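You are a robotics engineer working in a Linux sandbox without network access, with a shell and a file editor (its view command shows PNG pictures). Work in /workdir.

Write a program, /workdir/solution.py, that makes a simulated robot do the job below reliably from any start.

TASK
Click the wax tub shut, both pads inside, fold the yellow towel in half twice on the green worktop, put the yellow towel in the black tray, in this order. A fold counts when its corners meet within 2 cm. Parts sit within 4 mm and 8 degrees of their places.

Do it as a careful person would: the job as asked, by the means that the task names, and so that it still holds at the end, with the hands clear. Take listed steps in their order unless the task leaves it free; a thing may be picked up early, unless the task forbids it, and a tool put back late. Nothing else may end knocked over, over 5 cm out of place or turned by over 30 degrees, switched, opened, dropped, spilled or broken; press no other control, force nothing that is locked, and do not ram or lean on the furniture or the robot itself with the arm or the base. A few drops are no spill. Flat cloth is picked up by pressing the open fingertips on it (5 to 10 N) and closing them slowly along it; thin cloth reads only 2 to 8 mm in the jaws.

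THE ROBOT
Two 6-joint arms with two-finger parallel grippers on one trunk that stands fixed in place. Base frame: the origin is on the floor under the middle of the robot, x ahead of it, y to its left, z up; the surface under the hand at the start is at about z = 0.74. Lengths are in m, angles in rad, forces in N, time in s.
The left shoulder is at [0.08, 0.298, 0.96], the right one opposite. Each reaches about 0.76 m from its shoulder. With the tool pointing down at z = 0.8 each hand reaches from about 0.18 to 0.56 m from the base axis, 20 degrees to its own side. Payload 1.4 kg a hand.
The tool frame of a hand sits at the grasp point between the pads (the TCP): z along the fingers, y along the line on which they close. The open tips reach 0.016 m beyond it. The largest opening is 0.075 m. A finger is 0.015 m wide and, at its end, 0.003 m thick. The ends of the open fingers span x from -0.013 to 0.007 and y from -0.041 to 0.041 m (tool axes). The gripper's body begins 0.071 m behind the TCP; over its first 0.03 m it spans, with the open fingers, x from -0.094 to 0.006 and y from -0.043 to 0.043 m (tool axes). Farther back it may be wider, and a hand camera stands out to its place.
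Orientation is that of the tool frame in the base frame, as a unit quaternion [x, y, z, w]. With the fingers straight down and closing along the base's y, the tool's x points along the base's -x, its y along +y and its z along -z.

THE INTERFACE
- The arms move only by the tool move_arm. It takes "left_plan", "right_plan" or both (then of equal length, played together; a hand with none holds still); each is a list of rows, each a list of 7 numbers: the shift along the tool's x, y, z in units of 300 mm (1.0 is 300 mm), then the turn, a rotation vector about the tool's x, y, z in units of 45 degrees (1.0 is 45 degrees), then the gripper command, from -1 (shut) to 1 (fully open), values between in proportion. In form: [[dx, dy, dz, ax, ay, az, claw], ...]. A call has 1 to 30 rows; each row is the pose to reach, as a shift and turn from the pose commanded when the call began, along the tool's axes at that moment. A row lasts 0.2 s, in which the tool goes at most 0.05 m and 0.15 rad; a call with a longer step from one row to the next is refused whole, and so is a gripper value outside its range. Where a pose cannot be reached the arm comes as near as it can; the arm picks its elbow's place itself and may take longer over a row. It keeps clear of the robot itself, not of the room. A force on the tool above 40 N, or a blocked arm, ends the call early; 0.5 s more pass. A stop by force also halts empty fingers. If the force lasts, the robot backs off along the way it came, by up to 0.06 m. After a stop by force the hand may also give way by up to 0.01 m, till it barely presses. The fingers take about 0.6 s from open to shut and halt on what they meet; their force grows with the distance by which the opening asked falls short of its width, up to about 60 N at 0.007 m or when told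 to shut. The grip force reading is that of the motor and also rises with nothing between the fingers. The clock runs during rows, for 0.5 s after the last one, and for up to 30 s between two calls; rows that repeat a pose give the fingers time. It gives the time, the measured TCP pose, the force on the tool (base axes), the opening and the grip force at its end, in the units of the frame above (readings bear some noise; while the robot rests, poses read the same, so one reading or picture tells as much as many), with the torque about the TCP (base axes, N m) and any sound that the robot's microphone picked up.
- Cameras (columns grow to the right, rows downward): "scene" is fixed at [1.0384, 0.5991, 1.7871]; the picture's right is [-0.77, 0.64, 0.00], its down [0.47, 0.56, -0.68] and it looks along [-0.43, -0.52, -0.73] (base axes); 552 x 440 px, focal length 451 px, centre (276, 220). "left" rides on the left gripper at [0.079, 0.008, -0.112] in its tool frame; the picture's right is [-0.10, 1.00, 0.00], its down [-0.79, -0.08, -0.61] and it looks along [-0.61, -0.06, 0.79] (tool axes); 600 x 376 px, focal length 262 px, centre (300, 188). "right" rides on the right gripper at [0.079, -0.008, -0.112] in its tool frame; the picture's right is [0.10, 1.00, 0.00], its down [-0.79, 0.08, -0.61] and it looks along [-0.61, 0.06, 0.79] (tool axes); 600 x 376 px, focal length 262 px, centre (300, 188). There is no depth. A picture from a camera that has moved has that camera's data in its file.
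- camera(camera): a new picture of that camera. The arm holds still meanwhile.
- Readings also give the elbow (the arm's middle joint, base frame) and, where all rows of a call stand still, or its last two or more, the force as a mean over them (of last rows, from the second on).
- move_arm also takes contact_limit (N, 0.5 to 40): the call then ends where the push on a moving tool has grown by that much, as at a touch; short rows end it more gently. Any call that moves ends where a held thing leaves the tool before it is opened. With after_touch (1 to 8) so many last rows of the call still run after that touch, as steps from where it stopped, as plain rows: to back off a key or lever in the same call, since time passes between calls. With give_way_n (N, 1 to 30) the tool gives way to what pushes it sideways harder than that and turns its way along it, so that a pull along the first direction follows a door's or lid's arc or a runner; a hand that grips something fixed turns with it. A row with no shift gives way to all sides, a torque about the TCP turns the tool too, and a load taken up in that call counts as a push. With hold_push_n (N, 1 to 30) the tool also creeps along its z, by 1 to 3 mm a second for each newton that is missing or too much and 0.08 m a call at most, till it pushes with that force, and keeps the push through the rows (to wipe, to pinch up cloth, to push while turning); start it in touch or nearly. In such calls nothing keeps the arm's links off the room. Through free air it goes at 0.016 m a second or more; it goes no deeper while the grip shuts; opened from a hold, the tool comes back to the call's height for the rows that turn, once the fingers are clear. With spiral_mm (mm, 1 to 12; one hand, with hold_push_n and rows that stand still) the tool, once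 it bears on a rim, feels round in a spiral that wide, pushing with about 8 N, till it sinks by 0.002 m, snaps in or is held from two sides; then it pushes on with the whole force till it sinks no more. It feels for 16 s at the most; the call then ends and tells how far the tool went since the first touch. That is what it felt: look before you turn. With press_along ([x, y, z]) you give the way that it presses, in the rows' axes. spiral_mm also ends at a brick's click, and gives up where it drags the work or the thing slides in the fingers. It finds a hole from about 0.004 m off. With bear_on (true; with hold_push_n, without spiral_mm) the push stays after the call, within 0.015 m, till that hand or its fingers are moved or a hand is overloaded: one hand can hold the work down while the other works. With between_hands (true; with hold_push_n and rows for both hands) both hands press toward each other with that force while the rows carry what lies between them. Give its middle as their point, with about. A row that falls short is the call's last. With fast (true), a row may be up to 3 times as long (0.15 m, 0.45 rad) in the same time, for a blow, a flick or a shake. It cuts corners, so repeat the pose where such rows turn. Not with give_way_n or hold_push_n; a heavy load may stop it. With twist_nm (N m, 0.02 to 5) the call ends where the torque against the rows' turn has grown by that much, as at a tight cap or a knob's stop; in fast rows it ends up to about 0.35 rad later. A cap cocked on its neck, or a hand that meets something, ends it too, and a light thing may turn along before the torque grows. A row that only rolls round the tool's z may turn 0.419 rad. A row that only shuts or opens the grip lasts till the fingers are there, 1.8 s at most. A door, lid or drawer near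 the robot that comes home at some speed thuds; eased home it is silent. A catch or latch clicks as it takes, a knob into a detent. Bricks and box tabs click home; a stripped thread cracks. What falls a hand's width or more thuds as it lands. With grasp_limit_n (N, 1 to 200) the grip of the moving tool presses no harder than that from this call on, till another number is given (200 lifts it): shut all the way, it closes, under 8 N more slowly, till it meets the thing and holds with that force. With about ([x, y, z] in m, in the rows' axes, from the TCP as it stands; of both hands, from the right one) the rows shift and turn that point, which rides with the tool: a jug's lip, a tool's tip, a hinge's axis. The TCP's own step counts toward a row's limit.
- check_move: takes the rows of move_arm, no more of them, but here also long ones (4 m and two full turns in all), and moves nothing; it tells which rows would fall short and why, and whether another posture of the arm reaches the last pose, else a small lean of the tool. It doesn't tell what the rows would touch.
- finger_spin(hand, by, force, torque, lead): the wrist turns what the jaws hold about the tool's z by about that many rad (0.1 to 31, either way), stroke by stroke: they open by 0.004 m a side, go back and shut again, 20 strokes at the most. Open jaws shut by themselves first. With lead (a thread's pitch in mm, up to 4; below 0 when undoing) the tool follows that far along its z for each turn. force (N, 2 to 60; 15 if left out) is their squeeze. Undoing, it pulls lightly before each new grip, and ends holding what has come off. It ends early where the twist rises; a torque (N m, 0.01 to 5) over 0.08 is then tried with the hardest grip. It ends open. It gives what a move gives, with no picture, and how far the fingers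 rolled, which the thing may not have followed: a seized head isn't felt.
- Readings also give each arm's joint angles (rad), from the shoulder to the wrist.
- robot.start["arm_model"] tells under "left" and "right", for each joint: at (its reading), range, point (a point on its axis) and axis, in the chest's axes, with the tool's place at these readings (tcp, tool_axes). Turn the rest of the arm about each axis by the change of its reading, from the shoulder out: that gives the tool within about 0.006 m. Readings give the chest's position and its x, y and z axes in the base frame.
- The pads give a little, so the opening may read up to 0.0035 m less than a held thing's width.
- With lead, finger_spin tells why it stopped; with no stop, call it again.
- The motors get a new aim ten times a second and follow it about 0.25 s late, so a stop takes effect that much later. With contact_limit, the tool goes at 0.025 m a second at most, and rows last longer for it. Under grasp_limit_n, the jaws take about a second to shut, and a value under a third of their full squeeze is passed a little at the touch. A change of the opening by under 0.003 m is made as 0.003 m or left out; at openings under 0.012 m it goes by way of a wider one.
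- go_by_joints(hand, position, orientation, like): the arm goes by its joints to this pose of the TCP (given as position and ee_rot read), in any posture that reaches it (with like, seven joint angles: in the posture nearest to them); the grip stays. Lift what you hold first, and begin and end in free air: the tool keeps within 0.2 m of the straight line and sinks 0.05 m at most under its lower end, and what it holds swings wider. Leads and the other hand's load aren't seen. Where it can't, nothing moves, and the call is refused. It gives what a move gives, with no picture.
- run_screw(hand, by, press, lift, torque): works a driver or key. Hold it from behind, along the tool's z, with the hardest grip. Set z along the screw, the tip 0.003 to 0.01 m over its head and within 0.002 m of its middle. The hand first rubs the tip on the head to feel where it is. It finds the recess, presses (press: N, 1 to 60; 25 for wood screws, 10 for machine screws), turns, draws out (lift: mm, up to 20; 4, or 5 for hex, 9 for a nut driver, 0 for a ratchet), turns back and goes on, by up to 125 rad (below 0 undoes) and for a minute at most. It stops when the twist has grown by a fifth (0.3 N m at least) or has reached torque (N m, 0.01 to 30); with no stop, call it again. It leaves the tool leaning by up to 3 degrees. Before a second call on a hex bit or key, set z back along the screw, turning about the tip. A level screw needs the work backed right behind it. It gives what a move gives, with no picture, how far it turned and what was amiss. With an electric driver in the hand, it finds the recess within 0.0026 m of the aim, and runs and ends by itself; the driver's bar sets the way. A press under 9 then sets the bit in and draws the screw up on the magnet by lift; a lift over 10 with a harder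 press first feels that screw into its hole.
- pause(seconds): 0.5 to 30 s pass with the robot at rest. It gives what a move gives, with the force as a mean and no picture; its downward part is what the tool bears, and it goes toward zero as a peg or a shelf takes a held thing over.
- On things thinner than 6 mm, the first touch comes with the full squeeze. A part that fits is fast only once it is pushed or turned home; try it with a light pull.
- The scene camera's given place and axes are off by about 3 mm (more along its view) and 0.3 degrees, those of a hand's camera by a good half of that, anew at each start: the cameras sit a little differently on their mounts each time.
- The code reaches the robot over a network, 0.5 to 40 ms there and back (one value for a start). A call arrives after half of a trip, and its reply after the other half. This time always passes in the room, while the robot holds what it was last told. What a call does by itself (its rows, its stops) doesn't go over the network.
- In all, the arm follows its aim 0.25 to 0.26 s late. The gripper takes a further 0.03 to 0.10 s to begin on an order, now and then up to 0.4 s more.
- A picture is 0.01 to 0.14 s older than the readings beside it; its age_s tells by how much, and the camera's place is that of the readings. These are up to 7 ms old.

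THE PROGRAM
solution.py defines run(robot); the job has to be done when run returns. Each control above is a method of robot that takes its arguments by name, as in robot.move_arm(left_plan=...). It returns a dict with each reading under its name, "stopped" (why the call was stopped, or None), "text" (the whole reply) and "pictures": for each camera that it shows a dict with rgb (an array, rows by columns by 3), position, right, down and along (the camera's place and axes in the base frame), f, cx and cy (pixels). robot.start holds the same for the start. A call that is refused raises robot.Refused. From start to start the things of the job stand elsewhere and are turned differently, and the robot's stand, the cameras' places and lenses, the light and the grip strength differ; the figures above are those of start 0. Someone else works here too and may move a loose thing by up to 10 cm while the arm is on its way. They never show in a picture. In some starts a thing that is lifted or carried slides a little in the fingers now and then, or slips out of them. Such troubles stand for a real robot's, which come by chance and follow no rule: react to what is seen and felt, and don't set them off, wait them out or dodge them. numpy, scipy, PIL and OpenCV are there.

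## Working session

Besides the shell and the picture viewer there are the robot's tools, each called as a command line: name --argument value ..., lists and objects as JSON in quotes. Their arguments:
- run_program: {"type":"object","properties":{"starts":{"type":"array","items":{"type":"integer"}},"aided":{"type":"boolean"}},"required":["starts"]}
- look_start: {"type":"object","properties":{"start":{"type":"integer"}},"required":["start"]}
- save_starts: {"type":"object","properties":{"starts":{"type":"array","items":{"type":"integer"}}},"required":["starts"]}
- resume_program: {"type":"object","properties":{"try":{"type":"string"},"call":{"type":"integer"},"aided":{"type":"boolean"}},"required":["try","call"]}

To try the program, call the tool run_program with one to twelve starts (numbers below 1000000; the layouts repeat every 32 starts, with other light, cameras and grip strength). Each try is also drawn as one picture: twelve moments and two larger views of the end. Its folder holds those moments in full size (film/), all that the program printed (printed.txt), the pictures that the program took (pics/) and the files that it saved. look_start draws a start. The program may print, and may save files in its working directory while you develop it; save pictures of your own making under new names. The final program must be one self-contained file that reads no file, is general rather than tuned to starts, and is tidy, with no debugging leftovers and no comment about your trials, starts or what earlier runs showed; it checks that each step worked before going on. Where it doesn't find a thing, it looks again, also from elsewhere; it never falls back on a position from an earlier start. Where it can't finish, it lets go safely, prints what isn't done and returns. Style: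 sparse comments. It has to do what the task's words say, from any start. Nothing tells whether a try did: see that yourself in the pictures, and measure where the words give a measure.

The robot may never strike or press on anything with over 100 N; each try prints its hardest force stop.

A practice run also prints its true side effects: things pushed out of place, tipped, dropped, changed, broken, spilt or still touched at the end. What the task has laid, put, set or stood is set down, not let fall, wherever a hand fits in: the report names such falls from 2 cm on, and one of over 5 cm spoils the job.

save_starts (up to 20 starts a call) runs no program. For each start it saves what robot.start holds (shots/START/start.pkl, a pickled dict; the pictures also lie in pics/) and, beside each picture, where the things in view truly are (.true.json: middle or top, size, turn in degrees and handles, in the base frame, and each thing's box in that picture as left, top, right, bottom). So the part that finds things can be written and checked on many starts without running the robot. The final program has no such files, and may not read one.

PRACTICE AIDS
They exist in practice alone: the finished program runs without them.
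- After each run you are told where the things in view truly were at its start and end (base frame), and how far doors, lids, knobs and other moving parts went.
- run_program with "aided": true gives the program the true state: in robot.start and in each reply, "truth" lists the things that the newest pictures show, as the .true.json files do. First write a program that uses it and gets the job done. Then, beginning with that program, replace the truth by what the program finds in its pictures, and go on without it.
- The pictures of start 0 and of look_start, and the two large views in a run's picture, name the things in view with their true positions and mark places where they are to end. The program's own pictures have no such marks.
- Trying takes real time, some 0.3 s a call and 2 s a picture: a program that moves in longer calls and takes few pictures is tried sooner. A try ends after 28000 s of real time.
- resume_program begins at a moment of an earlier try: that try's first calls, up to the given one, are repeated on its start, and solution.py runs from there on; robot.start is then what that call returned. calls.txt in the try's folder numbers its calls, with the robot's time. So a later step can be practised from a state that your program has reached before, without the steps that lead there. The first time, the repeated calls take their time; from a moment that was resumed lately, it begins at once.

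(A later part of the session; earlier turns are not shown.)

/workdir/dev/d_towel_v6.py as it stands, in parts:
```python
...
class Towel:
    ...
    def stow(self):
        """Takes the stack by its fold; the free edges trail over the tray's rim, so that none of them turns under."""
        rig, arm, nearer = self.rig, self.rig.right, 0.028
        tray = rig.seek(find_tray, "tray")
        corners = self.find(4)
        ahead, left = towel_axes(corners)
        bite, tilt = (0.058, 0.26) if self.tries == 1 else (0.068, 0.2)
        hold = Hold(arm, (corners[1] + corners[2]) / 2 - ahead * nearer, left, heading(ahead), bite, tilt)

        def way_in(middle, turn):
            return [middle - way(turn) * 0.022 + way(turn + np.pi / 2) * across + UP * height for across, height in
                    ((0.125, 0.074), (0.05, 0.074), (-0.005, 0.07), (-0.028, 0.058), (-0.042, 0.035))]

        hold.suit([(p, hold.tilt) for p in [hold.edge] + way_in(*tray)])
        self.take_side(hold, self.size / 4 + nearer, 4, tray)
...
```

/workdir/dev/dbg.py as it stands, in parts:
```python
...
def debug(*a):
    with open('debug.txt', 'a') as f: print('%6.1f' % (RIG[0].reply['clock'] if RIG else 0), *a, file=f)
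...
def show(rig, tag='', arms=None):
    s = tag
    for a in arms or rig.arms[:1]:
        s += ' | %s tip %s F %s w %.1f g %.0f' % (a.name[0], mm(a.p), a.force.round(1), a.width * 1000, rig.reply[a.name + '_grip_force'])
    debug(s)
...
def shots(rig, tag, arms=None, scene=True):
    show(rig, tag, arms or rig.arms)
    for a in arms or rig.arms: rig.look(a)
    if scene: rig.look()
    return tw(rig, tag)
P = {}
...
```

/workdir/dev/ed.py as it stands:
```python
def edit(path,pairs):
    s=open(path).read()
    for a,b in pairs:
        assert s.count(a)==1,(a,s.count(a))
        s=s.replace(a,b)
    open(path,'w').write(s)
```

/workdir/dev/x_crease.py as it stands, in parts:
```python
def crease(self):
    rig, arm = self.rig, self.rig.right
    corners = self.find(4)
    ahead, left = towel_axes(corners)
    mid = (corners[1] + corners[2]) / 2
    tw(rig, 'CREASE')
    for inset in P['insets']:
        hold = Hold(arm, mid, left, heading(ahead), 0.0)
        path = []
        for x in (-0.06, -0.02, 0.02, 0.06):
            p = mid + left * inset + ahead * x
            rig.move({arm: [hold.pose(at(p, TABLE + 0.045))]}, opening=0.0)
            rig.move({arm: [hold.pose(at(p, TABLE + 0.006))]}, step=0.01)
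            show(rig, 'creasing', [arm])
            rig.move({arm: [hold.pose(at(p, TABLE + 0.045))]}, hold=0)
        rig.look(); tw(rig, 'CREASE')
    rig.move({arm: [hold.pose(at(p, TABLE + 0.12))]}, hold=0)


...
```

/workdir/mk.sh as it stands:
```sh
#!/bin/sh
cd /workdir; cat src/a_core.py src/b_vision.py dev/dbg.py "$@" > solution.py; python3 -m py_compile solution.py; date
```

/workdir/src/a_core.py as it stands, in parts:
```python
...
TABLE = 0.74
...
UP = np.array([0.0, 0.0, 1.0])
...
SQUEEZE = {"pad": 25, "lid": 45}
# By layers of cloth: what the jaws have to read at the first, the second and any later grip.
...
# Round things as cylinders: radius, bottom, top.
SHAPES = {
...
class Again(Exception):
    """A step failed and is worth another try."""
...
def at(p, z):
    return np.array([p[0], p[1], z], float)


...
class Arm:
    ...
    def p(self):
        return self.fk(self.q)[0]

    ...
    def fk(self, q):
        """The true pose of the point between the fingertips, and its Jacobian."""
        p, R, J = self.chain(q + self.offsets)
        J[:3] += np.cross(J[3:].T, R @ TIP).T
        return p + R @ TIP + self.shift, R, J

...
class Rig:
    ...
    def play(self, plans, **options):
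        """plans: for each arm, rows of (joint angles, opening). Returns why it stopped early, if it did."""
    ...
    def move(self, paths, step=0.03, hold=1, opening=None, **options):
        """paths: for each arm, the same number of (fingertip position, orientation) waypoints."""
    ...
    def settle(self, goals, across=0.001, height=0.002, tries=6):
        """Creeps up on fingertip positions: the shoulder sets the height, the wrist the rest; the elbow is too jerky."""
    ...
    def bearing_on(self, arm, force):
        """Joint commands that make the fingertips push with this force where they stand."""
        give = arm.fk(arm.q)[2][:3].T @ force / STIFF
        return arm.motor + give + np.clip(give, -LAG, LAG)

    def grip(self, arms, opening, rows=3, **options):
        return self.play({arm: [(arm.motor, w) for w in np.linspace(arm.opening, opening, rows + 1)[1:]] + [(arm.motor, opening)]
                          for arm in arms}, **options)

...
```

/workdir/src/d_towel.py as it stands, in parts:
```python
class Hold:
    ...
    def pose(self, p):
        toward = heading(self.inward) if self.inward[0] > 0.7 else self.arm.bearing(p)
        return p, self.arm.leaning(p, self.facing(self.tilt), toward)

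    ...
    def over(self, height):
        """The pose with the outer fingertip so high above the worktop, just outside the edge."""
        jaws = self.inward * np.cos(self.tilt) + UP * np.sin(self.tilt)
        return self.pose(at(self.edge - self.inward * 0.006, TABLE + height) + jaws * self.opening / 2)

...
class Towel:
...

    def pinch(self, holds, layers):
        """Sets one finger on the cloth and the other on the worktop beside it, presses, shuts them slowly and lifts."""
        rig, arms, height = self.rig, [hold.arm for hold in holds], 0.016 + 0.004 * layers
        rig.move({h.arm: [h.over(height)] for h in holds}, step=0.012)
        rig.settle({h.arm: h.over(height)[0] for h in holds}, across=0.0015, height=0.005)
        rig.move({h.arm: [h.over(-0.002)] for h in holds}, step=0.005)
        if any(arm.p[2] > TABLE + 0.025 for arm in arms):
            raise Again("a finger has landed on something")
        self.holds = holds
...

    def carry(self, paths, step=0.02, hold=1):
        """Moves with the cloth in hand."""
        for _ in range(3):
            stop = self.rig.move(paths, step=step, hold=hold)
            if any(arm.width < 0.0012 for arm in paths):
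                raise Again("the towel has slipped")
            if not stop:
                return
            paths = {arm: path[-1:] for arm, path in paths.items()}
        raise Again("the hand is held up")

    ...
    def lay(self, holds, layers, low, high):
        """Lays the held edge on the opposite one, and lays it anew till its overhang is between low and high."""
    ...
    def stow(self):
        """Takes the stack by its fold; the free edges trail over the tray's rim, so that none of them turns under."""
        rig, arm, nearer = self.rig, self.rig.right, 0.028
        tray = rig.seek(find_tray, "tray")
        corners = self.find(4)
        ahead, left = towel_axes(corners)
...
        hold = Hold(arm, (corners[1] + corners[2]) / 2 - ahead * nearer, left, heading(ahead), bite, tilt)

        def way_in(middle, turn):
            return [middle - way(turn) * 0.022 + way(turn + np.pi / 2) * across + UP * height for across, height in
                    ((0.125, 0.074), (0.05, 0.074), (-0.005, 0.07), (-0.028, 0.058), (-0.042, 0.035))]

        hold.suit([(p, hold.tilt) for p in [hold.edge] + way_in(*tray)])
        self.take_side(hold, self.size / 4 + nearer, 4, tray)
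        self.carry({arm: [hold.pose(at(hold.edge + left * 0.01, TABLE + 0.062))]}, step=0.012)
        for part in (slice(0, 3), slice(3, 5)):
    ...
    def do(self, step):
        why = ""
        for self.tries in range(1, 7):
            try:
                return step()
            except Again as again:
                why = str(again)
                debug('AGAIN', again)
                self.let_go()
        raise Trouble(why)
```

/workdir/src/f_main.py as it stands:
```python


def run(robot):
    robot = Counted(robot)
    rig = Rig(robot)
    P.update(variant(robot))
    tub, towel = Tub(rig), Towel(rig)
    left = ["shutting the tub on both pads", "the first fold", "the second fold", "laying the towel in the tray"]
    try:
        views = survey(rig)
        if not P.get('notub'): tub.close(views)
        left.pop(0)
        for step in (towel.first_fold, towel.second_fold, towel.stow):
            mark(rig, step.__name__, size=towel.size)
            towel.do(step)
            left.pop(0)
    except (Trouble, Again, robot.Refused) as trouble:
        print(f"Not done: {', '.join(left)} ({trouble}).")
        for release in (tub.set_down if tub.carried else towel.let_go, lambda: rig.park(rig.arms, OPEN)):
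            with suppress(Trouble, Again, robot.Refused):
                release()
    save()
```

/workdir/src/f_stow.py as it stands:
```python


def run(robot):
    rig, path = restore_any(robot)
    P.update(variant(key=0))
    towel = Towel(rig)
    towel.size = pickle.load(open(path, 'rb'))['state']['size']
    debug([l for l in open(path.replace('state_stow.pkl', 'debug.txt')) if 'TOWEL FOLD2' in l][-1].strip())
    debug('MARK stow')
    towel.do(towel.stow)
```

```bash
cd /workdir && for r in 129_start412 130_start429; do grep -E "pressed|shut|undone|lift|UNDONE \[|FOLD2|STOWED \[|thin" runs/$r/debug.txt | cut -c1-180; echo; done
```

```text
 223.4 223.4    TOWEL FOLD2 [[529, -50, 748], [526, -49, 753], [523, -55, 764], [528, -52, 743]] 0.775 0.26
 238.2 pressed | r tip [ 444.2 -220.1  747.3] F [1.5 0.9 9.3] w 63.7 g 0
 240.7 STOP stopped in row 7 (right hand): the held thing left the tool; the commanded pose is now the measured one
 241.6 pressed | r tip [ 442.7 -218.9  743.7] F [ 3.9 -1.5 11.1] w 35.0 g 1
 245.7 shut | r tip [ 439.  -212.5  749.7] F [0.8 0.2 5.2] w 12.2 g 40
 245.7    TOWEL thin [[525, -57, 748], [522, -56, 753], [519, -62, 764], [524, -59, 743]] 0.786 0.23
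 249.0 undone | r tip [ 436.9 -208.8  750. ] F [3.5 2.8 8.7] w 63.4 g 0
 252.0    TOWEL UNDONE [[529, -56, 748], [527, -54, 753], [525, -60, 763], [528, -57, 743]] 0.774 0.25
 268.6 pressed | r tip [ 437.1 -214.8  747.5] F [0.9 0.1 8.7] w 63.7 g 0
 273.7 shut | r tip [ 432.4 -209.8  750.1] F [-0.4 -0.6  5.8] w 12.9 g 32
 275.5 lift | r tip [ 432.  -209.4  777.1] F [-0.6  0.9 -2.4] w 11.2 g 52
 276.8    TOWEL lift [[525, -64, 748], [523, -63, 754], [519, -70, 763], [524, -66, 743]] 0.811 0.22
 293.1    TOWEL STOWED [[489, -357, 752], [488, -352, 757], [491, -365, 766], [488, -355, 747]] 0.775 0.26

 247.7 247.7    TOWEL FOLD2 [[489, 77, 748], [494, 82, 751], [494, 72, 762], [493, 77, 743]] 0.774 0.26
 265.5 pressed | r tip [363.7 -63.9 745.9] F [2.4 0.3 9.9] w 63.8 g 0
 271.4 shut | r tip [367.4 -53.2 748. ] F [-0.6 -1.4  4.5] w 11.2 g 49
 271.4    TOWEL thin [[483, 70, 748], [487, 75, 751], [488, 66, 762], [487, 71, 743]] 0.785 0.23
 274.5 undone | r tip [368.1 -48.1 749.4] F [2.  2.9 6.6] w 64.0 g 0
 277.5    TOWEL UNDONE [[488, 71, 748], [493, 76, 751], [494, 66, 762], [493, 72, 743]] 0.775 0.26
 292.7 pressed | r tip [359.7 -65.2 745.9] F [ 2.8 -0.2 11.4] w 64.2 g 0
 298.5 shut | r tip [364.5 -53.6 748.3] F [-1.7 -1.3  5. ] w 11.0 g 50
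 298.5    TOWEL thin [[484, 68, 748], [489, 73, 751], [490, 63, 762], [488, 68, 743]] 0.786 0.23
 311.5 undone | r tip [365.1 -48.3 749.4] F [2.7 2.8 6.5] w 63.8 g 0
 314.5    TOWEL UNDONE [[489, 69, 748], [494, 73, 751], [495, 63, 762], [493, 69, 743]] 0.774 0.26
 329.8 pressed | r tip [357.7 -65.8 745.9] F [ 2.   0.3 10.2] w 64.0 g 0
 335.6 shut | r tip [362.1 -55.5 747.9] F [ 0.4 -2.2  3.8] w 11.4 g 47
 337.0 lift | r tip [362.4 -54.9 778.4] F [ 0.8 -0.4 -2.2] w 11.2 g 46
 338.2    TOWEL lift [[484, 58, 748], [489, 63, 751], [490, 53, 762], [488, 59, 743]] 0.813 0.22
 358.5    TOWEL STOWED [[529, -213, 752], [535, -208, 754], [544, -221, 764], [533, -209, 747]] 0.776 0.26
```

```bash
cd /workdir && python3 - <<'E'
exec(open('dev/ed.py').read())
edit('src/d_towel.py',[("bite, tilt = (0.058, 0.26) if self.tries <= 1 + P.get('undos', 0) else (0.068, 0.2)","""bite, tilt = (0.058, 0.26) if self.tries <= 1 + P.get('undos', 0) else (0.068, 0.2)
        if 'probes' in P:
            nearer, bite, tilt = P['probes'][self.tries - 1]; debug('PROBE', nearer, bite, tilt)"""),("for self.tries in range(1, 7):","for self.tries in range(1, 17):")])
E
echo "{'all': dict(undos=7, undo=0.03, probes=[(0.028,0.058,0.26),(0.016,0.058,0.26),(0.04,0.058,0.26),(0.004,0.058,0.26),(0.028,0.068,0.2),(0.028,0.05,0.26),(0.028,0.058,0.18),(0.028,0.058,0.26)])}" > dev/variants.txt; ./mk.sh src/c_tub.py src/d_towel.py src/e_survey.py src/f_stow.py
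cat > dev/pb.py <<'E'
import sys,glob,re,numpy as np
for d in sorted(sum([glob.glob('/workdir/runs/%s_*'%a) for a in sys.argv[1].split(',')],[])):
    T=open(d+'/debug.txt').read(); print(d[14:])
    rel=lambda s:(lambda C:(C-C[3])[:3,:2].tolist())(np.array(eval(s)))
    print('   FOLD2',rel(re.findall(r'TOWEL FOLD2 (\[\[.*\]\])',T)[-1]))
    for t in T.split('PROBE')[1:]:
        sh=re.findall(r'shut . r tip \[(.*?)\].* w (\S+) g (\S+)',t); pr=re.findall(r'pressed . r tip \[(.*?)\]',t); u=re.findall(r'TOWEL (?:UNDONE|STOWED) (\[\[.*\]\])',t)
        if sh: print('  ',t.split('\n')[0].ljust(20),'w',sh[0][1],'g',sh[0][2],'drift',(np.array(sh[0][0].split(),float)-np.array(pr[0].split(),float)).round(1),'STOP'*('STOP' in t),u and rel(u[0]))
E
```

```text
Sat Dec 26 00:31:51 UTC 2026
```

resume_program --try "125_start412" --call 203 --aided true

```text
start 412: the program ran to its end; ended at 468 s after 175 calls; force stops 0; side effects: none; picture: runs/131_start412/film.png
truly, at the start (base frame, m): wax tub middle [0.417, 0.42, 0.772], turned 35.0 degrees; wax pad middle [0.484, 0.191, 0.748], turned 110.0 degrees; wax pad middle [0.418, 0.279, 0.748], turned -163.0 degrees; tub lid middle [0.345, 0.186, 0.747], turned -46.0 degrees; yellow towel middle [0.435, -0.071, 0.744], its own corners [[0.223, 0.053, 0.744], [0.301, -0.281, 0.743], [0.649, -0.204, 0.745], [0.566, 0.142, 0.744]], 98% lying open; green worktop top [0.552, -0.1, 0.74], turned -90.0 degrees; black tray top [0.41, -0.45, 0.744], turned -90.0 degrees; red tray middle [0.31, 0.81, 0.753], turned -90.0 degrees
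truly, at the end (base frame, m): wax tub middle [0.415, 0.42, 0.772], turned 36.0 degrees; tub lid middle [0.415, 0.42, 0.799], turned -5.0 degrees; yellow towel middle [0.409, -0.449, 0.756], its own corners [[0.481, -0.349, 0.753], [0.48, -0.348, 0.758], [0.484, -0.361, 0.766], [0.481, -0.35, 0.747]], 26% lying open; green worktop top [0.552, -0.1, 0.74], turned -90.0 degrees; black tray top [0.41, -0.45, 0.744], turned -90.0 degrees; black tray middle [0.41, -0.45, 0.76], turned -90.0 degrees
```

resume_program --try "125_start429" --call 245 --aided true

```text
start 429: the program ran to its end; ended at 507 s after 183 calls; force stops 0; side effects: none; picture: runs/132_start429/film.png
truly, at the start (base frame, m): wax tub middle [0.321, 0.298, 0.772], turned 103.0 degrees; wax pad middle [0.533, 0.477, 0.748], turned 91.0 degrees; wax pad middle [0.515, 0.34, 0.748], turned 45.0 degrees; tub lid middle [0.343, 0.492, 0.747], turned -7.0 degrees; yellow towel middle [0.552, 0.073, 0.744], its own corners [[0.38, 0.248, 0.744], [0.368, -0.095, 0.743], [0.725, -0.111, 0.745], [0.734, 0.245, 0.744]], 98% lying open; green worktop top [0.602, 0.05, 0.74], turned -90.0 degrees; black tray top [0.46, -0.3, 0.744], turned -90.0 degrees; black tray middle [0.46, -0.3, 0.76], turned -90.0 degrees
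truly, at the end (base frame, m): wax tub middle [0.32, 0.299, 0.772], turned 103.0 degrees; tub lid middle [0.32, 0.299, 0.799], turned -42.0 degrees; yellow towel middle [0.456, -0.302, 0.756], its own corners [[0.528, -0.207, 0.752], [0.528, -0.2, 0.757], [0.533, -0.215, 0.765], [0.53, -0.206, 0.747]], 26% lying open; green worktop top [0.602, 0.05, 0.74], turned -90.0 degrees; black tray top [0.46, -0.3, 0.744], turned -90.0 degrees; black tray middle [0.46, -0.3, 0.76], turned -90.0 degrees
```

resume_program --try "125_start413" --call 259 --aided true

```text
start 413: the program ran to its end; ended at 511 s after 177 calls; force stops 0; side effects: none; picture: runs/133_start413/film.png
truly, at the start (base frame, m): wax tub middle [0.272, 0.275, 0.772], turned 92.0 degrees; wax pad middle [0.361, 0.343, 0.748], turned -69.0 degrees; wax pad middle [0.405, 0.44, 0.748], turned 161.0 degrees; tub lid middle [0.303, 0.457, 0.747], turned -2.0 degrees; yellow towel middle [0.467, 0.083, 0.744], its own corners [[0.27, 0.229, 0.744], [0.311, -0.111, 0.743], [0.666, -0.072, 0.745], [0.621, 0.281, 0.744]], 98% lying open; green worktop top [0.502, 0.05, 0.74], turned -90.0 degrees; black tray top [0.36, -0.3, 0.744], turned -90.0 degrees; black tray middle [0.36, -0.3, 0.76], turned -90.0 degrees
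truly, at the end (base frame, m): wax tub middle [0.271, 0.276, 0.772], turned 90.0 degrees; wax pad middle [0.271, 0.276, 0.777], turned -82.0 degrees; wax pad middle [0.27, 0.276, 0.793], turned 124.0 degrees; tub lid middle [0.271, 0.276, 0.799], turned -41.0 degrees; yellow towel middle [0.36, -0.303, 0.756], its own corners [[0.432, -0.208, 0.752], [0.437, -0.205, 0.757], [0.442, -0.218, 0.764], [0.435, -0.208, 0.747]], 26% lying open; green worktop top [0.502, 0.05, 0.74], turned -90.0 degrees; black tray top [0.36, -0.3, 0.744], turned -90.0 degrees; black tray middle [0.36, -0.3, 0.76], turned -90.0 degrees
```

```bash
cd /workdir && python3 dev/pb.py 131,132,133
```

```text
131_start412
   FOLD2 [[1, 2], [-2, 3], [-5, -3]]
    0.028 0.058 0.26    w 11.9 g 47 drift [-6.   8.1  3.2]  [[2, 2], [0, 4], [-3, -2]]
    0.016 0.058 0.26    w 11.9 g 46 drift [-6.4  5.7  3.4]  [[2, 2], [0, 4], [-4, -5]]
    0.04 0.058 0.26     w 12.5 g 33 drift [-2.4  7.4  1.4]  [[1, 2], [0, 4], [-5, -5]]
    0.004 0.058 0.26    w 12.2 g 32 drift [-1.4  7.7  3.5]  [[1, 1], [-1, 3], [-5, -8]]
    0.028 0.068 0.2     w 12.9 g 50 drift [-2.2 11.3  1.5]  [[1, 2], [-1, 4], [-5, -7]]
    0.028 0.05 0.26     w 10.9 g 52 drift [-1.4  9.6  1. ]  [[2, 2], [0, 4], [-5, -7]]
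    0.028 0.058 0.18    w 12.5 g 33 drift [ 0.2 12.   4.4]  [[1, 1], [-1, 4], [-6, -7]]
    0.028 0.058 0.26    w 11.6 g 43 drift [2.4 9.2 1.1]  [[0, 1], [-1, 2], [3, -11]]
132_start429
   FOLD2 [[-4, 0], [1, 5], [1, -5]]
    0.028 0.058 0.26    w 12.1 g 47 drift [ 2.5 10.6  2.3]  [[-4, -1], [1, 4], [2, -6]]
    0.016 0.058 0.26    w 11.2 g 55 drift [3.3 9.9 3.1]  [[-5, 0], [1, 5], [1, -5]]
    0.04 0.058 0.26     w 11.2 g 47 drift [ 4.1 10.6  2.7]  [[-4, 0], [1, 5], [1, -5]]
    0.004 0.058 0.26    w 12.3 g 37 drift [2.5 7.8 1.9]  [[-4, 0], [1, 5], [1, -5]]
    0.028 0.068 0.2     w 12.8 g 55 drift [ 2.5 14.1  3.3] STOP [[-4, 1], [2, 6], [2, -5]]
    0.028 0.05 0.26     w 13.6 g 43 drift [ 1.  11.1  2.5]  [[-4, 0], [1, 5], [1, -6]]
    0.028 0.058 0.18    w 13.9 g 46 drift [ 6.7 15.3  5.8]  [[-5, 0], [1, 5], [-1, -6]]
    0.028 0.058 0.26    w 13.6 g 46 drift [ 6.2 11.4  2.9]  [[-2, -1], [-2, 6], [3, -9]]
133_start413
   FOLD2 [[-5, 2], [0, 4], [-2, 0]]
    0.028 0.058 0.26    w 11.4 g 52 drift [ 1.4 10.9  2.6]  [[-5, 2], [1, 4], [0, 0]]
    0.016 0.058 0.26    w 13.4 g 45 drift [1.5 8.5 2.9]  [[-6, 3], [0, 5], [-1, 1]]
    0.04 0.058 0.26     w 13.2 g 47 drift [ 0.3 11.   2.1] STOP [[-5, 3], [1, 5], [0, 0]]
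    0.004 0.058 0.26    w 12.8 g 53 drift [1.3 9.3 3.6]  [[-5, 2], [1, 5], [0, 0]]
    0.028 0.068 0.2     w 12.4 g 57 drift [-0.5 13.4  3.1]  [[-5, 2], [1, 5], [0, 0]]
    0.028 0.05 0.26     w 12.4 g 41 drift [-1.5  9.2  2.3]  [[-5, 3], [1, 6], [1, -1]]
    0.028 0.058 0.18    w 12.0 g 56 drift [ 4.1 16.4  7.4]  [[-5, 4], [0, 6], [-1, -1]]
    0.028 0.058 0.26    w 13.2 g 40 drift [ 4.4 12.1  2.4]  [[-3, 0], [2, 3], [7, -10]]
```

```bash
cd /workdir && cp dev/d_towel_v6.py src/d_towel.py && python3 - <<'E'
s=open('src/d_towel.py').read()
a=s.index('    def pinch(self'); b=s.index('    def carry(self')
s=s[:a]+'''    def gather(self, holds, opening):
        """Works the jaws slowly over to an opening while the fingertips press on the cloth."""
        rig, arms = self.rig, [hold.arm for hold in holds]
        for _ in range(4):
            rig.play({arm: [(rig.bearing_on(arm, -7 * UP), arm.opening)] * 2 for arm in arms})
            show(rig, 'pressed', arms)
            # The jaws take no step under 3 mm without opening first.
            steps = int(np.clip(min(abs(opening - arm.opening) for arm in arms) / 0.0033, 1, 16 if holds[0].tilt else 8))
            plans = {}
            for hold, arm in zip(holds, arms):
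                # A tilted hand has to sink as it shuts, to keep its outer finger down.
                change = opening - arm.opening
                rise = np.linalg.pinv(arm.fk(arm.q)[2]) @ np.r_[UP * np.sin(hold.tilt) * change / 2, 0, 0, 0]
                plans[arm] = [(arm.sent + rise * t, arm.opening + change * t) for t in np.arange(1, steps + 1) / steps]
            if not rig.play(plans, grasp_limit_n=200) or any(abs(opening - arm.width) < 0.012 for arm in arms):
                break
            for arm in arms:
                arm.opening = arm.width

    def pinch(self, holds, layers):
        """Sets one finger on the cloth and the other on the worktop beside it, presses, shuts them slowly and lifts."""
        rig, arms, height = self.rig, [hold.arm for hold in holds], 0.016 + 0.004 * layers
        rig.move({h.arm: [h.over(height)] for h in holds}, step=0.012)
        rig.settle({h.arm: h.over(height)[0] for h in holds}, across=0.0015, height=0.005)
        rig.move({h.arm: [h.over(-0.002)] for h in holds}, step=0.005)
        if any(arm.p[2] > TABLE + 0.025 for arm in arms):
            raise Again("a finger has landed on something")
        self.holds = holds
        for hold in holds:
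            hold.grip = hold.arm.p
        self.gather(holds, 0.0)
        rig.grip(arms, 0.0, rows=1)
        show(rig, 'shut', arms)
        # Jaws that a stop has halted squeeze again only on a changed order.
        halted = [arm for arm in arms if arm.squeeze < 15]
        if halted:
            rig.play({arm: [(arm.motor, opening) for opening in (0.004, 0.0, 0.0)] for arm in halted})
            show(rig, 'resqueezed', arms)
        widths = LEAST_WIDTHS[layers]
        if any(arm.width < widths[min(self.tries, len(widths)) - 1] for arm in arms):
            # Opened the way they were shut, the fingers put the layers back as they lay.
            for arm in arms:
                arm.opening = max(arm.width, 0.012)
            self.gather(holds, holds[0].opening)
            self.holds = []
            rig.move({h.arm: [h.pose(at(h.arm.p, TABLE + 0.1))] for h in holds})
            shots(rig, 'UNDONE', arms, False)
            raise Again("the jaws hold too few layers")
        self.carry({arm: [(at(arm.p, TABLE + 0.04), arm.R)] for arm in arms}, step=0.012)
        shots(rig, 'lift', arms, False)
        if any(arm.width < widths[-1] for arm in arms):
            raise Again("a layer has slipped")

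'''+s[b:]
open('src/d_towel.py','w').write(s)
exec(open('dev/ed.py').read())
edit('src/d_towel.py',[("rig, arm, nearer = self.rig, self.rig.right, 0.028","rig, arm = self.rig, self.rig.right"),
("bite, tilt = (0.058, 0.26) if self.tries == 1 else (0.068, 0.2)","nearer, bite, tilt = STACK_GRIPS[(self.tries - 1) % len(STACK_GRIPS)]\n        debug('PROBE', nearer, bite, tilt)"),
("range(1, 7)","range(1, 9)")])
edit('src/a_core.py',[('''# By layers of cloth: what the jaws have to read at the first, the second and any later grip.
LEAST_WIDTHS = {1: (0.0018, 0.0018, 0.0014), 2: (0.005, 0.005, 0.004), 4: (0.0096, 0.0096, 0.0077)}
''','''# By layers of cloth: what the jaws have to read at the first grip, the second and so on.
LEAST_WIDTHS = {1: (0.0018, 0.0018, 0.0014), 2: (0.005, 0.005, 0.004), 4: (0.0127, 0.0124, 0.012, 0.011, 0.0096, 0.0077)}
# Grips on the folded towel: how far before the middle of its fold, how much is taken in, and the hand's tilt.
STACK_GRIPS = [(0.028, 0.058, 0.26), (0.028, 0.068, 0.2), (0.016, 0.058, 0.26), (0.04, 0.064, 0.22)]
''')])
E
echo "{'all': dict(notub=1)}" > dev/variants.txt; ./mk.sh src/c_tub.py src/d_towel.py src/e_survey.py src/f_main.py
```

```text
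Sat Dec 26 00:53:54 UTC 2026
```

run_program --starts '[476,477,479,480,481,484,493,494,495,497,499,506]' --aided true

```text
start 476: the program ran to its end; ended at 146 s after 121 calls; force stops 0; side effects: none; picture: runs/134_start476/film.png
truly, at the start (base frame, m): wax tub middle [0.417, 0.42, 0.772], turned 35.0 degrees; wax pad middle [0.484, 0.191, 0.748], turned 110.0 degrees; wax pad middle [0.418, 0.279, 0.748], turned -163.0 degrees; tub lid middle [0.345, 0.186, 0.747], turned -46.0 degrees; yellow towel middle [0.435, -0.071, 0.744], its own corners [[0.223, 0.053, 0.744], [0.301, -0.281, 0.743], [0.649, -0.204, 0.745], [0.566, 0.142, 0.744]], 98% lying open; green worktop top [0.552, -0.1, 0.74], turned -90.0 degrees; black tray top [0.41, -0.45, 0.744], turned -90.0 degrees
truly, at the end (base frame, m): wax tub middle [0.417, 0.42, 0.772], turned 35.0 degrees; wax pad middle [0.484, 0.191, 0.748], turned 110.0 degrees; wax pad middle [0.418, 0.279, 0.748], turned -163.0 degrees; tub lid middle [0.345, 0.186, 0.747], turned -46.0 degrees; yellow towel middle [0.413, -0.447, 0.756], its own corners [[0.487, -0.352, 0.752], [0.487, -0.347, 0.757], [0.488, -0.358, 0.765], [0.49, -0.354, 0.747]], 26% lying open; green worktop top [0.552, -0.1, 0.74], turned -90.0 degrees; black tray top [0.41, -0.45, 0.744], turned -90.0 degrees; black tray middle [0.41, -0.45, 0.76], turned -90.0 degrees

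start 477: the program ran to its end; ended at 171 s after 141 calls; force stops 0; side effects: none; picture: runs/134_start477/film.png
truly, at the start (base frame, m): wax tub middle [0.272, 0.275, 0.772], turned 92.0 degrees; wax pad middle [0.361, 0.343, 0.748], turned -69.0 degrees; wax pad middle [0.405, 0.44, 0.748], turned 161.0 degrees; tub lid middle [0.303, 0.457, 0.747], turned -2.0 degrees; yellow towel middle [0.467, 0.083, 0.744], its own corners [[0.27, 0.229, 0.744], [0.311, -0.111, 0.743], [0.666, -0.072, 0.745], [0.621, 0.281, 0.744]], 98% lying open; green worktop top [0.502, 0.05, 0.74], turned -90.0 degrees; black tray top [0.36, -0.3, 0.744], turned -90.0 degrees; black tray middle [0.36, -0.3, 0.76], turned -90.0 degrees
truly, at the end (base frame, m): wax tub middle [0.272, 0.275, 0.772], turned 92.0 degrees; wax pad middle [0.361, 0.343, 0.748], turned -69.0 degrees; wax pad middle [0.405, 0.44, 0.748], turned 161.0 degrees; tub lid middle [0.303, 0.457, 0.747], turned -2.0 degrees; yellow towel middle [0.364, -0.311, 0.756], its own corners [[0.436, -0.219, 0.752], [0.44, -0.209, 0.752], [0.44, -0.221, 0.765], [0.437, -0.221, 0.747]], 27% lying open; green worktop top [0.502, 0.05, 0.74], turned -90.0 degrees; black tray top [0.36, -0.3, 0.744], turned -90.0 degrees; black tray middle [0.36, -0.3, 0.76], turned -90.0 degrees

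start 479: the program ran to its end; ended at 143 s after 121 calls; force stops 0; side effects: none; picture: runs/134_start479/film.png
truly, at the start (base frame, m): wax tub middle [0.368, 0.225, 0.772], turned -10.0 degrees; wax pad middle [0.62, 0.329, 0.748], turned -20.0 degrees; wax pad middle [0.517, 0.229, 0.748], turned 91.0 degrees; tub lid middle [0.566, 0.424, 0.747], turned 30.0 degrees; yellow towel middle [0.558, -0.002, 0.744], its own corners [[0.361, 0.144, 0.744], [0.402, -0.197, 0.743], [0.757, -0.157, 0.745], [0.711, 0.196, 0.744]], 98% lying open; green worktop top [0.652, -0.05, 0.74], turned -90.0 degrees; black tray top [0.51, -0.4, 0.744], turned -90.0 degrees
truly, at the end (base frame, m): wax tub middle [0.368, 0.225, 0.772], turned -10.0 degrees; wax pad middle [0.62, 0.329, 0.748], turned -20.0 degrees; wax pad middle [0.517, 0.229, 0.748], turned 91.0 degrees; tub lid middle [0.566, 0.424, 0.747], turned 30.0 degrees; yellow towel middle [0.517, -0.391, 0.756], its own corners [[0.596, -0.297, 0.752], [0.59, -0.291, 0.757], [0.593, -0.305, 0.764], [0.597, -0.3, 0.747]], 26% lying open; green worktop top [0.652, -0.05, 0.74], turned -90.0 degrees; black tray top [0.51, -0.4, 0.744], turned -90.0 degrees; black tray middle [0.51, -0.4, 0.76], turned -90.0 degrees

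start 480: the program ran to its end; ended at 158 s after 124 calls; force stops 0; side effects: none; picture: runs/134_start480/film.png
truly, at the start (base frame, m): wax tub middle [0.521, 0.421, 0.772], turned -122.0 degrees; wax pad middle [0.546, 0.19, 0.748], turned -23.0 degrees; wax pad middle [0.328, 0.356, 0.748], turned 1.0 degrees; tub lid middle [0.442, 0.222, 0.747], turned 128.0 degrees; yellow towel middle [0.498, -0.047, 0.744], its own corners [[0.304, 0.104, 0.744], [0.338, -0.238, 0.743], [0.693, -0.206, 0.745], [0.656, 0.147, 0.744]], 97% lying open; green worktop top [0.602, -0.05, 0.74], turned -90.0 degrees; black tray top [0.46, -0.4, 0.744], turned -90.0 degrees; black tray middle [0.46, -0.4, 0.76], turned -90.0 degrees
truly, at the end (base frame, m): wax tub middle [0.521, 0.421, 0.772], turned -122.0 degrees; wax pad middle [0.546, 0.19, 0.748], turned -23.0 degrees; wax pad middle [0.328, 0.356, 0.748], turned 1.0 degrees; tub lid middle [0.442, 0.222, 0.747], turned 128.0 degrees; yellow towel middle [0.462, -0.4, 0.756], its own corners [[0.535, -0.306, 0.752], [0.537, -0.299, 0.756], [0.541, -0.313, 0.766], [0.538, -0.307, 0.747]], 26% lying open; green worktop top [0.602, -0.05, 0.74], turned -90.0 degrees; black tray top [0.46, -0.4, 0.744], turned -90.0 degrees; black tray middle [0.46, -0.4, 0.76], turned -90.0 degrees

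start 481: the program ran to its end; ended at 143 s after 127 calls; force stops 0; side effects: none; picture: runs/134_start481/film.png
truly, at the start (base frame, m): wax tub middle [0.474, 0.49, 0.772], turned -164.0 degrees; wax pad middle [0.36, 0.364, 0.748], turned -97.0 degrees; wax pad middle [0.516, 0.244, 0.748], turned 112.0 degrees; tub lid middle [0.497, 0.383, 0.747], turned -170.0 degrees; yellow towel middle [0.548, 0.026, 0.744], its own corners [[0.344, 0.162, 0.744], [0.402, -0.176, 0.743], [0.754, -0.119, 0.745], [0.692, 0.231, 0.744]], 98% lying open; green worktop top [0.652, 0.0, 0.74], turned -90.0 degrees; black tray top [0.51, -0.35, 0.744], turned -90.0 degrees; black tray middle [0.51, -0.35, 0.76], turned -90.0 degrees
truly, at the end (base frame, m): wax tub middle [0.474, 0.49, 0.772], turned -164.0 degrees; wax pad middle [0.36, 0.364, 0.748], turned -97.0 degrees; wax pad middle [0.516, 0.244, 0.748], turned 112.0 degrees; tub lid middle [0.497, 0.383, 0.747], turned -170.0 degrees; yellow towel middle [0.512, -0.346, 0.756], its own corners [[0.589, -0.254, 0.752], [0.584, -0.248, 0.755], [0.589, -0.257, 0.765], [0.591, -0.254, 0.747]], 26% lying open; green worktop top [0.652, 0.0, 0.74], turned -90.0 degrees; black tray top [0.51, -0.35, 0.744], turned -90.0 degrees; black tray middle [0.51, -0.35, 0.76], turned -90.0 degrees

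start 484: the program ran to its end; ended at 148 s after 125 calls; force stops 0; side effects: none; picture: runs/134_start484/film.png
truly, at the start (base frame, m): wax tub middle [0.419, 0.174, 0.772], turned 169.0 degrees; wax pad middle [0.602, 0.212, 0.748], turned 180.0 degrees; wax pad middle [0.515, 0.113, 0.748], turned 36.0 degrees; tub lid middle [0.298, 0.3, 0.747], turned 16.0 degrees; yellow towel middle [0.476, -0.146, 0.744], its own corners [[0.281, 0.003, 0.744], [0.318, -0.339, 0.743], [0.673, -0.303, 0.745], [0.632, 0.05, 0.744]], 98% lying open; green worktop top [0.602, -0.15, 0.74], turned -90.0 degrees; black tray top [0.46, -0.5, 0.744], turned -90.0 degrees; red tray middle [0.36, 0.76, 0.753], turned -90.0 degrees; black tray middle [0.46, -0.5, 0.76], turned -90.0 degrees
truly, at the end (base frame, m): wax tub middle [0.419, 0.174, 0.772], turned 169.0 degrees; wax pad middle [0.602, 0.212, 0.748], turned 180.0 degrees; wax pad middle [0.515, 0.113, 0.748], turned 36.0 degrees; tub lid middle [0.298, 0.3, 0.747], turned 16.0 degrees; yellow towel middle [0.457, -0.494, 0.756], its own corners [[0.536, -0.401, 0.753], [0.527, -0.394, 0.754], [0.532, -0.407, 0.765], [0.536, -0.401, 0.747]], 26% lying open; green worktop top [0.602, -0.15, 0.74], turned -90.0 degrees; black tray top [0.46, -0.5, 0.744], turned -90.0 degrees; black tray middle [0.46, -0.5, 0.76], turned -90.0 degrees

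start 493: the program ran to its end; ended at 199 s after 148 calls; force stops 0; side effects: none; picture: runs/134_start493/film.png
truly, at the start (base frame, m): wax tub middle [0.321, 0.298, 0.772], turned 103.0 degrees; wax pad middle [0.533, 0.477, 0.748], turned 91.0 degrees; wax pad middle [0.515, 0.34, 0.748], turned 45.0 degrees; tub lid middle [0.343, 0.492, 0.747], turned -7.0 degrees; yellow towel middle [0.552, 0.073, 0.744], its own corners [[0.38, 0.248, 0.744], [0.368, -0.095, 0.743], [0.725, -0.111, 0.745], [0.734, 0.245, 0.744]], 98% lying open; green worktop top [0.602, 0.05, 0.74], turned -90.0 degrees; black tray top [0.46, -0.3, 0.744], turned -90.0 degrees; black tray middle [0.46, -0.3, 0.76], turned -90.0 degrees
truly, at the end (base frame, m): wax tub middle [0.321, 0.298, 0.772], turned 103.0 degrees; wax pad middle [0.533, 0.477, 0.748], turned 91.0 degrees; wax pad middle [0.515, 0.34, 0.748], turned 45.0 degrees; tub lid middle [0.343, 0.492, 0.747], turned -7.0 degrees; yellow towel middle [0.459, -0.309, 0.756], its own corners [[0.528, -0.215, 0.752], [0.532, -0.204, 0.753], [0.538, -0.217, 0.763], [0.531, -0.216, 0.747]], 26% lying open; green worktop top [0.602, 0.05, 0.74], turned -90.0 degrees; black tray top [0.46, -0.3, 0.744], turned -90.0 degrees; black tray middle [0.46, -0.3, 0.76], turned -90.0 degrees

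start 494: the program ran to its end; ended at 137 s after 123 calls; force stops 0; side effects: none; picture: runs/134_start494/film.png
truly, at the start (base frame, m): wax tub middle [0.494, 0.206, 0.772], turned 133.0 degrees; wax pad middle [0.29, 0.193, 0.748], turned 155.0 degrees; wax pad middle [0.461, 0.355, 0.748], turned -132.0 degrees; tub lid middle [0.321, 0.313, 0.747], turned 43.0 degrees; yellow towel middle [0.458, -0.081, 0.744], its own corners [[0.256, 0.057, 0.744], [0.31, -0.281, 0.743], [0.663, -0.228, 0.745], [0.604, 0.123, 0.744]], 98% lying open; green worktop top [0.552, -0.1, 0.74], turned -90.0 degrees; black tray top [0.41, -0.45, 0.744], turned -90.0 degrees; black tray middle [0.41, -0.45, 0.76], turned -90.0 degrees
truly, at the end (base frame, m): wax tub middle [0.494, 0.206, 0.772], turned 133.0 degrees; wax pad middle [0.29, 0.193, 0.748], turned 155.0 degrees; wax pad middle [0.461, 0.355, 0.748], turned -132.0 degrees; tub lid middle [0.321, 0.313, 0.747], turned 43.0 degrees; yellow towel middle [0.419, -0.441, 0.756], its own corners [[0.495, -0.347, 0.752], [0.495, -0.343, 0.756], [0.495, -0.354, 0.766], [0.499, -0.35, 0.747]], 25% lying open; green worktop top [0.552, -0.1, 0.74], turned -90.0 degrees; black tray top [0.41, -0.45, 0.744], turned -90.0 degrees; black tray middle [0.41, -0.45, 0.76], turned -90.0 degrees

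start 495: the program ran to its end; ended at 151 s after 122 calls; force stops 0; side effects: none; picture: runs/134_start495/film.png
truly, at the start (base frame, m): wax tub middle [0.274, 0.189, 0.772], turned -72.0 degrees; wax pad middle [0.563, 0.268, 0.748], turned 122.0 degrees; wax pad middle [0.241, 0.109, 0.748], turned -9.0 degrees; tub lid middle [0.316, 0.079, 0.747], turned -176.0 degrees; yellow towel middle [0.492, -0.143, 0.744], its own corners [[0.287, -0.008, 0.744], [0.347, -0.346, 0.743], [0.699, -0.286, 0.745], [0.634, 0.064, 0.744]], 98% lying open; green worktop top [0.502, -0.15, 0.74], turned -90.0 degrees; black tray top [0.36, -0.5, 0.744], turned -90.0 degrees; black tray middle [0.36, -0.5, 0.76], turned -90.0 degrees
truly, at the end (base frame, m): wax tub middle [0.274, 0.189, 0.772], turned -72.0 degrees; wax pad middle [0.563, 0.268, 0.748], turned 122.0 degrees; wax pad middle [0.241, 0.109, 0.748], turned -9.0 degrees; tub lid middle [0.316, 0.079, 0.747], turned -176.0 degrees; yellow towel middle [0.367, -0.49, 0.756], its own corners [[0.45, -0.401, 0.753], [0.443, -0.394, 0.759], [0.449, -0.405, 0.764], [0.453, -0.401, 0.747]], 26% lying open; green worktop top [0.502, -0.15, 0.74], turned -90.0 degrees; black tray top [0.36, -0.5, 0.744], turned -90.0 degrees; black tray middle [0.36, -0.5, 0.76], turned -90.0 degrees

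start 497: the program ran to its end; ended at 140 s after 126 calls; force stops 0; side effects: none; picture: runs/134_start497/film.png
truly, at the start (base frame, m): wax tub middle [0.53, 0.262, 0.772], turned 104.0 degrees; wax pad middle [0.428, 0.327, 0.748], turned 67.0 degrees; wax pad middle [0.315, 0.404, 0.748], turned 23.0 degrees; tub lid middle [0.322, 0.304, 0.747], turned -85.0 degrees; yellow towel middle [0.539, 0.043, 0.744], its own corners [[0.351, 0.201, 0.744], [0.371, -0.142, 0.743], [0.728, -0.124, 0.745], [0.704, 0.231, 0.744]], 98% lying open; green worktop top [0.602, 0.0, 0.74], turned -90.0 degrees; black tray top [0.46, -0.35, 0.744], turned -90.0 degrees; black tray middle [0.46, -0.35, 0.76], turned -90.0 degrees
truly, at the end (base frame, m): wax tub middle [0.53, 0.262, 0.772], turned 104.0 degrees; wax pad middle [0.428, 0.327, 0.748], turned 67.0 degrees; wax pad middle [0.315, 0.404, 0.748], turned 23.0 degrees; tub lid middle [0.322, 0.304, 0.747], turned -85.0 degrees; yellow towel middle [0.467, -0.349, 0.756], its own corners [[0.547, -0.257, 0.751], [0.542, -0.251, 0.753], [0.548, -0.265, 0.766], [0.543, -0.257, 0.747]], 26% lying open; green worktop top [0.602, 0.0, 0.74], turned -90.0 degrees; black tray top [0.46, -0.35, 0.744], turned -90.0 degrees; black tray middle [0.46, -0.35, 0.76], turned -90.0 degrees

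start 499: the program ran to its end; ended at 143 s after 123 calls; force stops 0; side effects: none; picture: runs/134_start499/film.png
truly, at the start (base frame, m): wax tub middle [0.488, 0.405, 0.772], turned 141.0 degrees; wax pad middle [0.659, 0.24, 0.748], turned 0.0 degrees; wax pad middle [0.575, 0.167, 0.748], turned 83.0 degrees; tub lid middle [0.394, 0.114, 0.747], turned 21.0 degrees; yellow towel middle [0.594, -0.083, 0.744], its own corners [[0.394, 0.059, 0.744], [0.442, -0.28, 0.743], [0.796, -0.234, 0.745], [0.744, 0.118, 0.744]], 98% lying open; green worktop top [0.652, -0.1, 0.74], turned -90.0 degrees; black tray top [0.51, -0.45, 0.744], turned -90.0 degrees
truly, at the end (base frame, m): wax tub middle [0.488, 0.405, 0.772], turned 141.0 degrees; wax pad middle [0.659, 0.24, 0.748], turned 0.0 degrees; wax pad middle [0.575, 0.167, 0.748], turned 83.0 degrees; tub lid middle [0.394, 0.114, 0.747], turned 21.0 degrees; yellow towel middle [0.515, -0.444, 0.756], its own corners [[0.595, -0.352, 0.752], [0.595, -0.351, 0.758], [0.594, -0.358, 0.764], [0.595, -0.354, 0.747]], 26% lying open; green worktop top [0.652, -0.1, 0.74], turned -90.0 degrees; black tray top [0.51, -0.45, 0.744], turned -90.0 degrees; black tray middle [0.51, -0.45, 0.76], turned -90.0 degrees

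start 506: the program ran to its end; ended at 159 s after 124 calls; force stops 0; side effects: none; picture: runs/134_start506/film.png
truly, at the start (base frame, m): wax tub middle [0.566, 0.531, 0.772], turned 18.0 degrees; wax pad middle [0.428, 0.481, 0.748], turned -167.0 degrees; wax pad middle [0.462, 0.326, 0.748], turned 41.0 degrees; tub lid middle [0.33, 0.576, 0.747], turned -132.0 degrees; yellow towel middle [0.452, 0.058, 0.744], its own corners [[0.254, 0.202, 0.744], [0.298, -0.138, 0.743], [0.652, -0.095, 0.745], [0.604, 0.258, 0.744]], 98% lying open; green worktop top [0.552, 0.05, 0.74], turned -90.0 degrees; black tray top [0.41, -0.3, 0.744], turned -90.0 degrees; black tray middle [0.41, -0.3, 0.76], turned -90.0 degrees
truly, at the end (base frame, m): wax tub middle [0.566, 0.531, 0.772], turned 18.0 degrees; wax pad middle [0.428, 0.481, 0.748], turned -167.0 degrees; wax pad middle [0.462, 0.326, 0.748], turned 41.0 degrees; tub lid middle [0.33, 0.576, 0.747], turned -132.0 degrees; yellow towel middle [0.413, -0.297, 0.756], its own corners [[0.49, -0.205, 0.752], [0.491, -0.198, 0.757], [0.491, -0.212, 0.765], [0.491, -0.207, 0.747]], 26% lying open; green worktop top [0.552, 0.05, 0.74], turned -90.0 degrees; black tray top [0.41, -0.3, 0.744], turned -90.0 degrees; black tray middle [0.41, -0.3, 0.76], turned -90.0 degrees
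```

```bash
cd /workdir && python3 dev/d2.py 134; python3 dev/pb.py 134 | tr -s ' ' | paste -sd' ' | sed 's/134_start/\n/g' | cut -c1-330; grep -E "AGAIN|resq" runs/134_*/debug.txt | sed 's/runs\/134_start//; s/\/debug.txt//; s/tip [^w]*w/w/g'
```

```text
 476  -5   2   6  15  16 -90  -2  -9   5  -1   9  -3  -2   7  -4  11   0 17 
 477  -3   0  14  17  22 -81   4  -6   6   1  11   3   3  12   0  12  20 19 AGAIN
 479  -1   0   3   8   8 -86  -5 -10   6  -5  11  -7  -4   9  -5  14   8 9 
 480  -4   1   5  13  14 -91  -8  -7   7  -3  10  -1   3   8  -6  15   0 6 
 481  -2  -2   1  16  16 -90  -9  -8   3  -4   9  -7  -2   6  -3  10  12 12 
 484  -1  -1  -0   8   8 -91 -10  -8   4  -3  11  -9  -4   7  -6  14   0 4 
 493  -6  -0   3   9   9 -92   1   0   7  -3  10   1   7  12  -1  14  16 24 AGAIN
 494  -6   3  13  17  21 -86  -3 -15   7   3  15  -4  -4   7  -4  11   0 13 
 495 -12   5  -3  12  13 -92 -12  -8  10   3  16 -10  -4   7  -4  13   0 22 
 497   6  -3   1  12  12 -86  -1  -1   4  -8  12  -1   5   6  -8  15   8 23 
 499  -1   3   8  12  14 -83   0  -8   2  -1  10   0  -1   3  -4   7   4 14 
 506  -3   1  10  16  19 -88  -0 -11   9   2  13   0   0   9  -5  14  20 19 
       a  ya   b  yb  m1 tip exB exC eyB eyC  m2 sxB sxC syB syC  mS pitch
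      -3   1   5  13  14 -88  -4  -8   6  -2  11  -3  -0   8  -4  13   7
     4.1 2.1 5.1 3.2 4.6 3.3 4.6 3.9 2.3 3.3 2.0 4.0 3.7 2.4 2.1 2.3 7.6

476  FOLD2 [[-4, 1], [-3, 4], [-9, -3]]  0.028 0.058 0.26 w 13.5 g 50 drift [-3.9 11.3 0.6] [[-3, 2], [-3, 7], [-2, -4]] 
477  FOLD2 [[-3, 1], [3, 6], [-6, 0]]  0.028 0.058 0.26 w 11.6 g 55 drift [-2.4 10.3 3.7] [[-3, 1], [3, 6], [-6, 0]]  0.028 0.068 0.2 w 12.9 g 44 drift [-1.1 12.3 6. ] [[-1, 2], [3, 12], [3, 0]] 
479  FOLD2 [[0, 0], [-6, 5], [-9, -6]]  0.028 0.058 0.26 w 14.3 g 44 drift [-1.9 9.8 -0.9] [[-1, 3], [-7, 9], [-4, -5]] 
480  FOLD2 [[-3, 0], [-8, 6], [-7, -4]]  0.028 0.058 0.26 w 13.4 g 55 drift [-2.4 11.5 2.8] [[-3, 1], [-1, 8], [3, -6]] 
481  FOLD2 [[-1, -3], [-9, 2], [-7, -5]]  0.028 0.058 0.26 w 13.8 g 50 drift [-2.8 9.5 2.1] [[-2, 0], [-7, 6], [-2, -3]] 
484  FOLD2 [[0, -1], [-10, 3], [-8, -4]]  0.028 0.058 0.26 w 13.1 g 55 drift [-3. 10.4 -0.8] [[0, 0], [-9, 7], [-4, -6]] 
493  FOLD2 [[-4, 0], [1, 7], [0, -3]]  0.028 0.058 0.26 w 11.2 g 56 drift [ 2.2 10.8 1.8] STOP [[-5, -1], [1, 7], [0, -3]]  0.028 0.068 0.2 w 12.9 g 48 drift [-1. 10.9 5.8] [[-3, 1], [1, 12], [7, -1]] 
494  FOLD2 [[-7, 2], [-4, 6], [-15, 0]]  0.028 0.058 0.26 w 13.2 g 58 drift [-4.4 11.4 -0.3] [[-4, 3], [-4, 7], [-4, -4]] 
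495  FOLD2 [[-8, 3], [-14, 7], [-9, 1]]  0.028 0.058 0.26 w 14.7 g 51 drift [-4.8 10.2 0.9] [[-3, 0], [-10, 7], [-4, -4]] 
497  FOLD2 [[7, -3], [-1, 4], [0, -8]]  0.028 0.058 0.26 w 13.9 g 51 drift [-2.8 12.2 1.1] STOP [[4, 0], [-1, 6], [5, -8]] 
499  FOLD2 [[1, 3], [0, 2], [-8, -2]]  0.028 0.058 0.26 w 13.8 g 54 drift [-2.7 9.4 -1.2] [[0, 2], [0, 3], [-1, -4]] 
506  FOLD2 [[-3, 2], [-2, 9], [-11, 0]]  0.028 0.058 0.26 w 14.8 g 50 drift [-3.3 11.8 1.3] [[-1, 2], [0, 9], [0, -5]]
476:  47.9 resqueezed | l w 3.4 g 52 | r w 2.6 g 52
477: 128.1 AGAIN the jaws hold too few layers
480:  48.0 resqueezed | l w 4.2 g 52 | r w 3.5 g 21
484:  49.9 resqueezed | l w 3.8 g 39 | r w 3.4 g 15
493:  51.7 resqueezed | l w 4.6 g 18 | r w 4.0 g 8
493: 148.1 AGAIN the jaws hold too few layers
495:  47.5 resqueezed | l w 3.5 g 55 | r w 5.1 g 8
497:  41.0 resqueezed | l w 4.0 g 55 | r w 3.4 g 26
499:  43.5 resqueezed | l w 3.9 g 58 | r w 3.7 g 58
506:  48.4 resqueezed | l w 3.4 g 46 | r w 2.9 g 51
```

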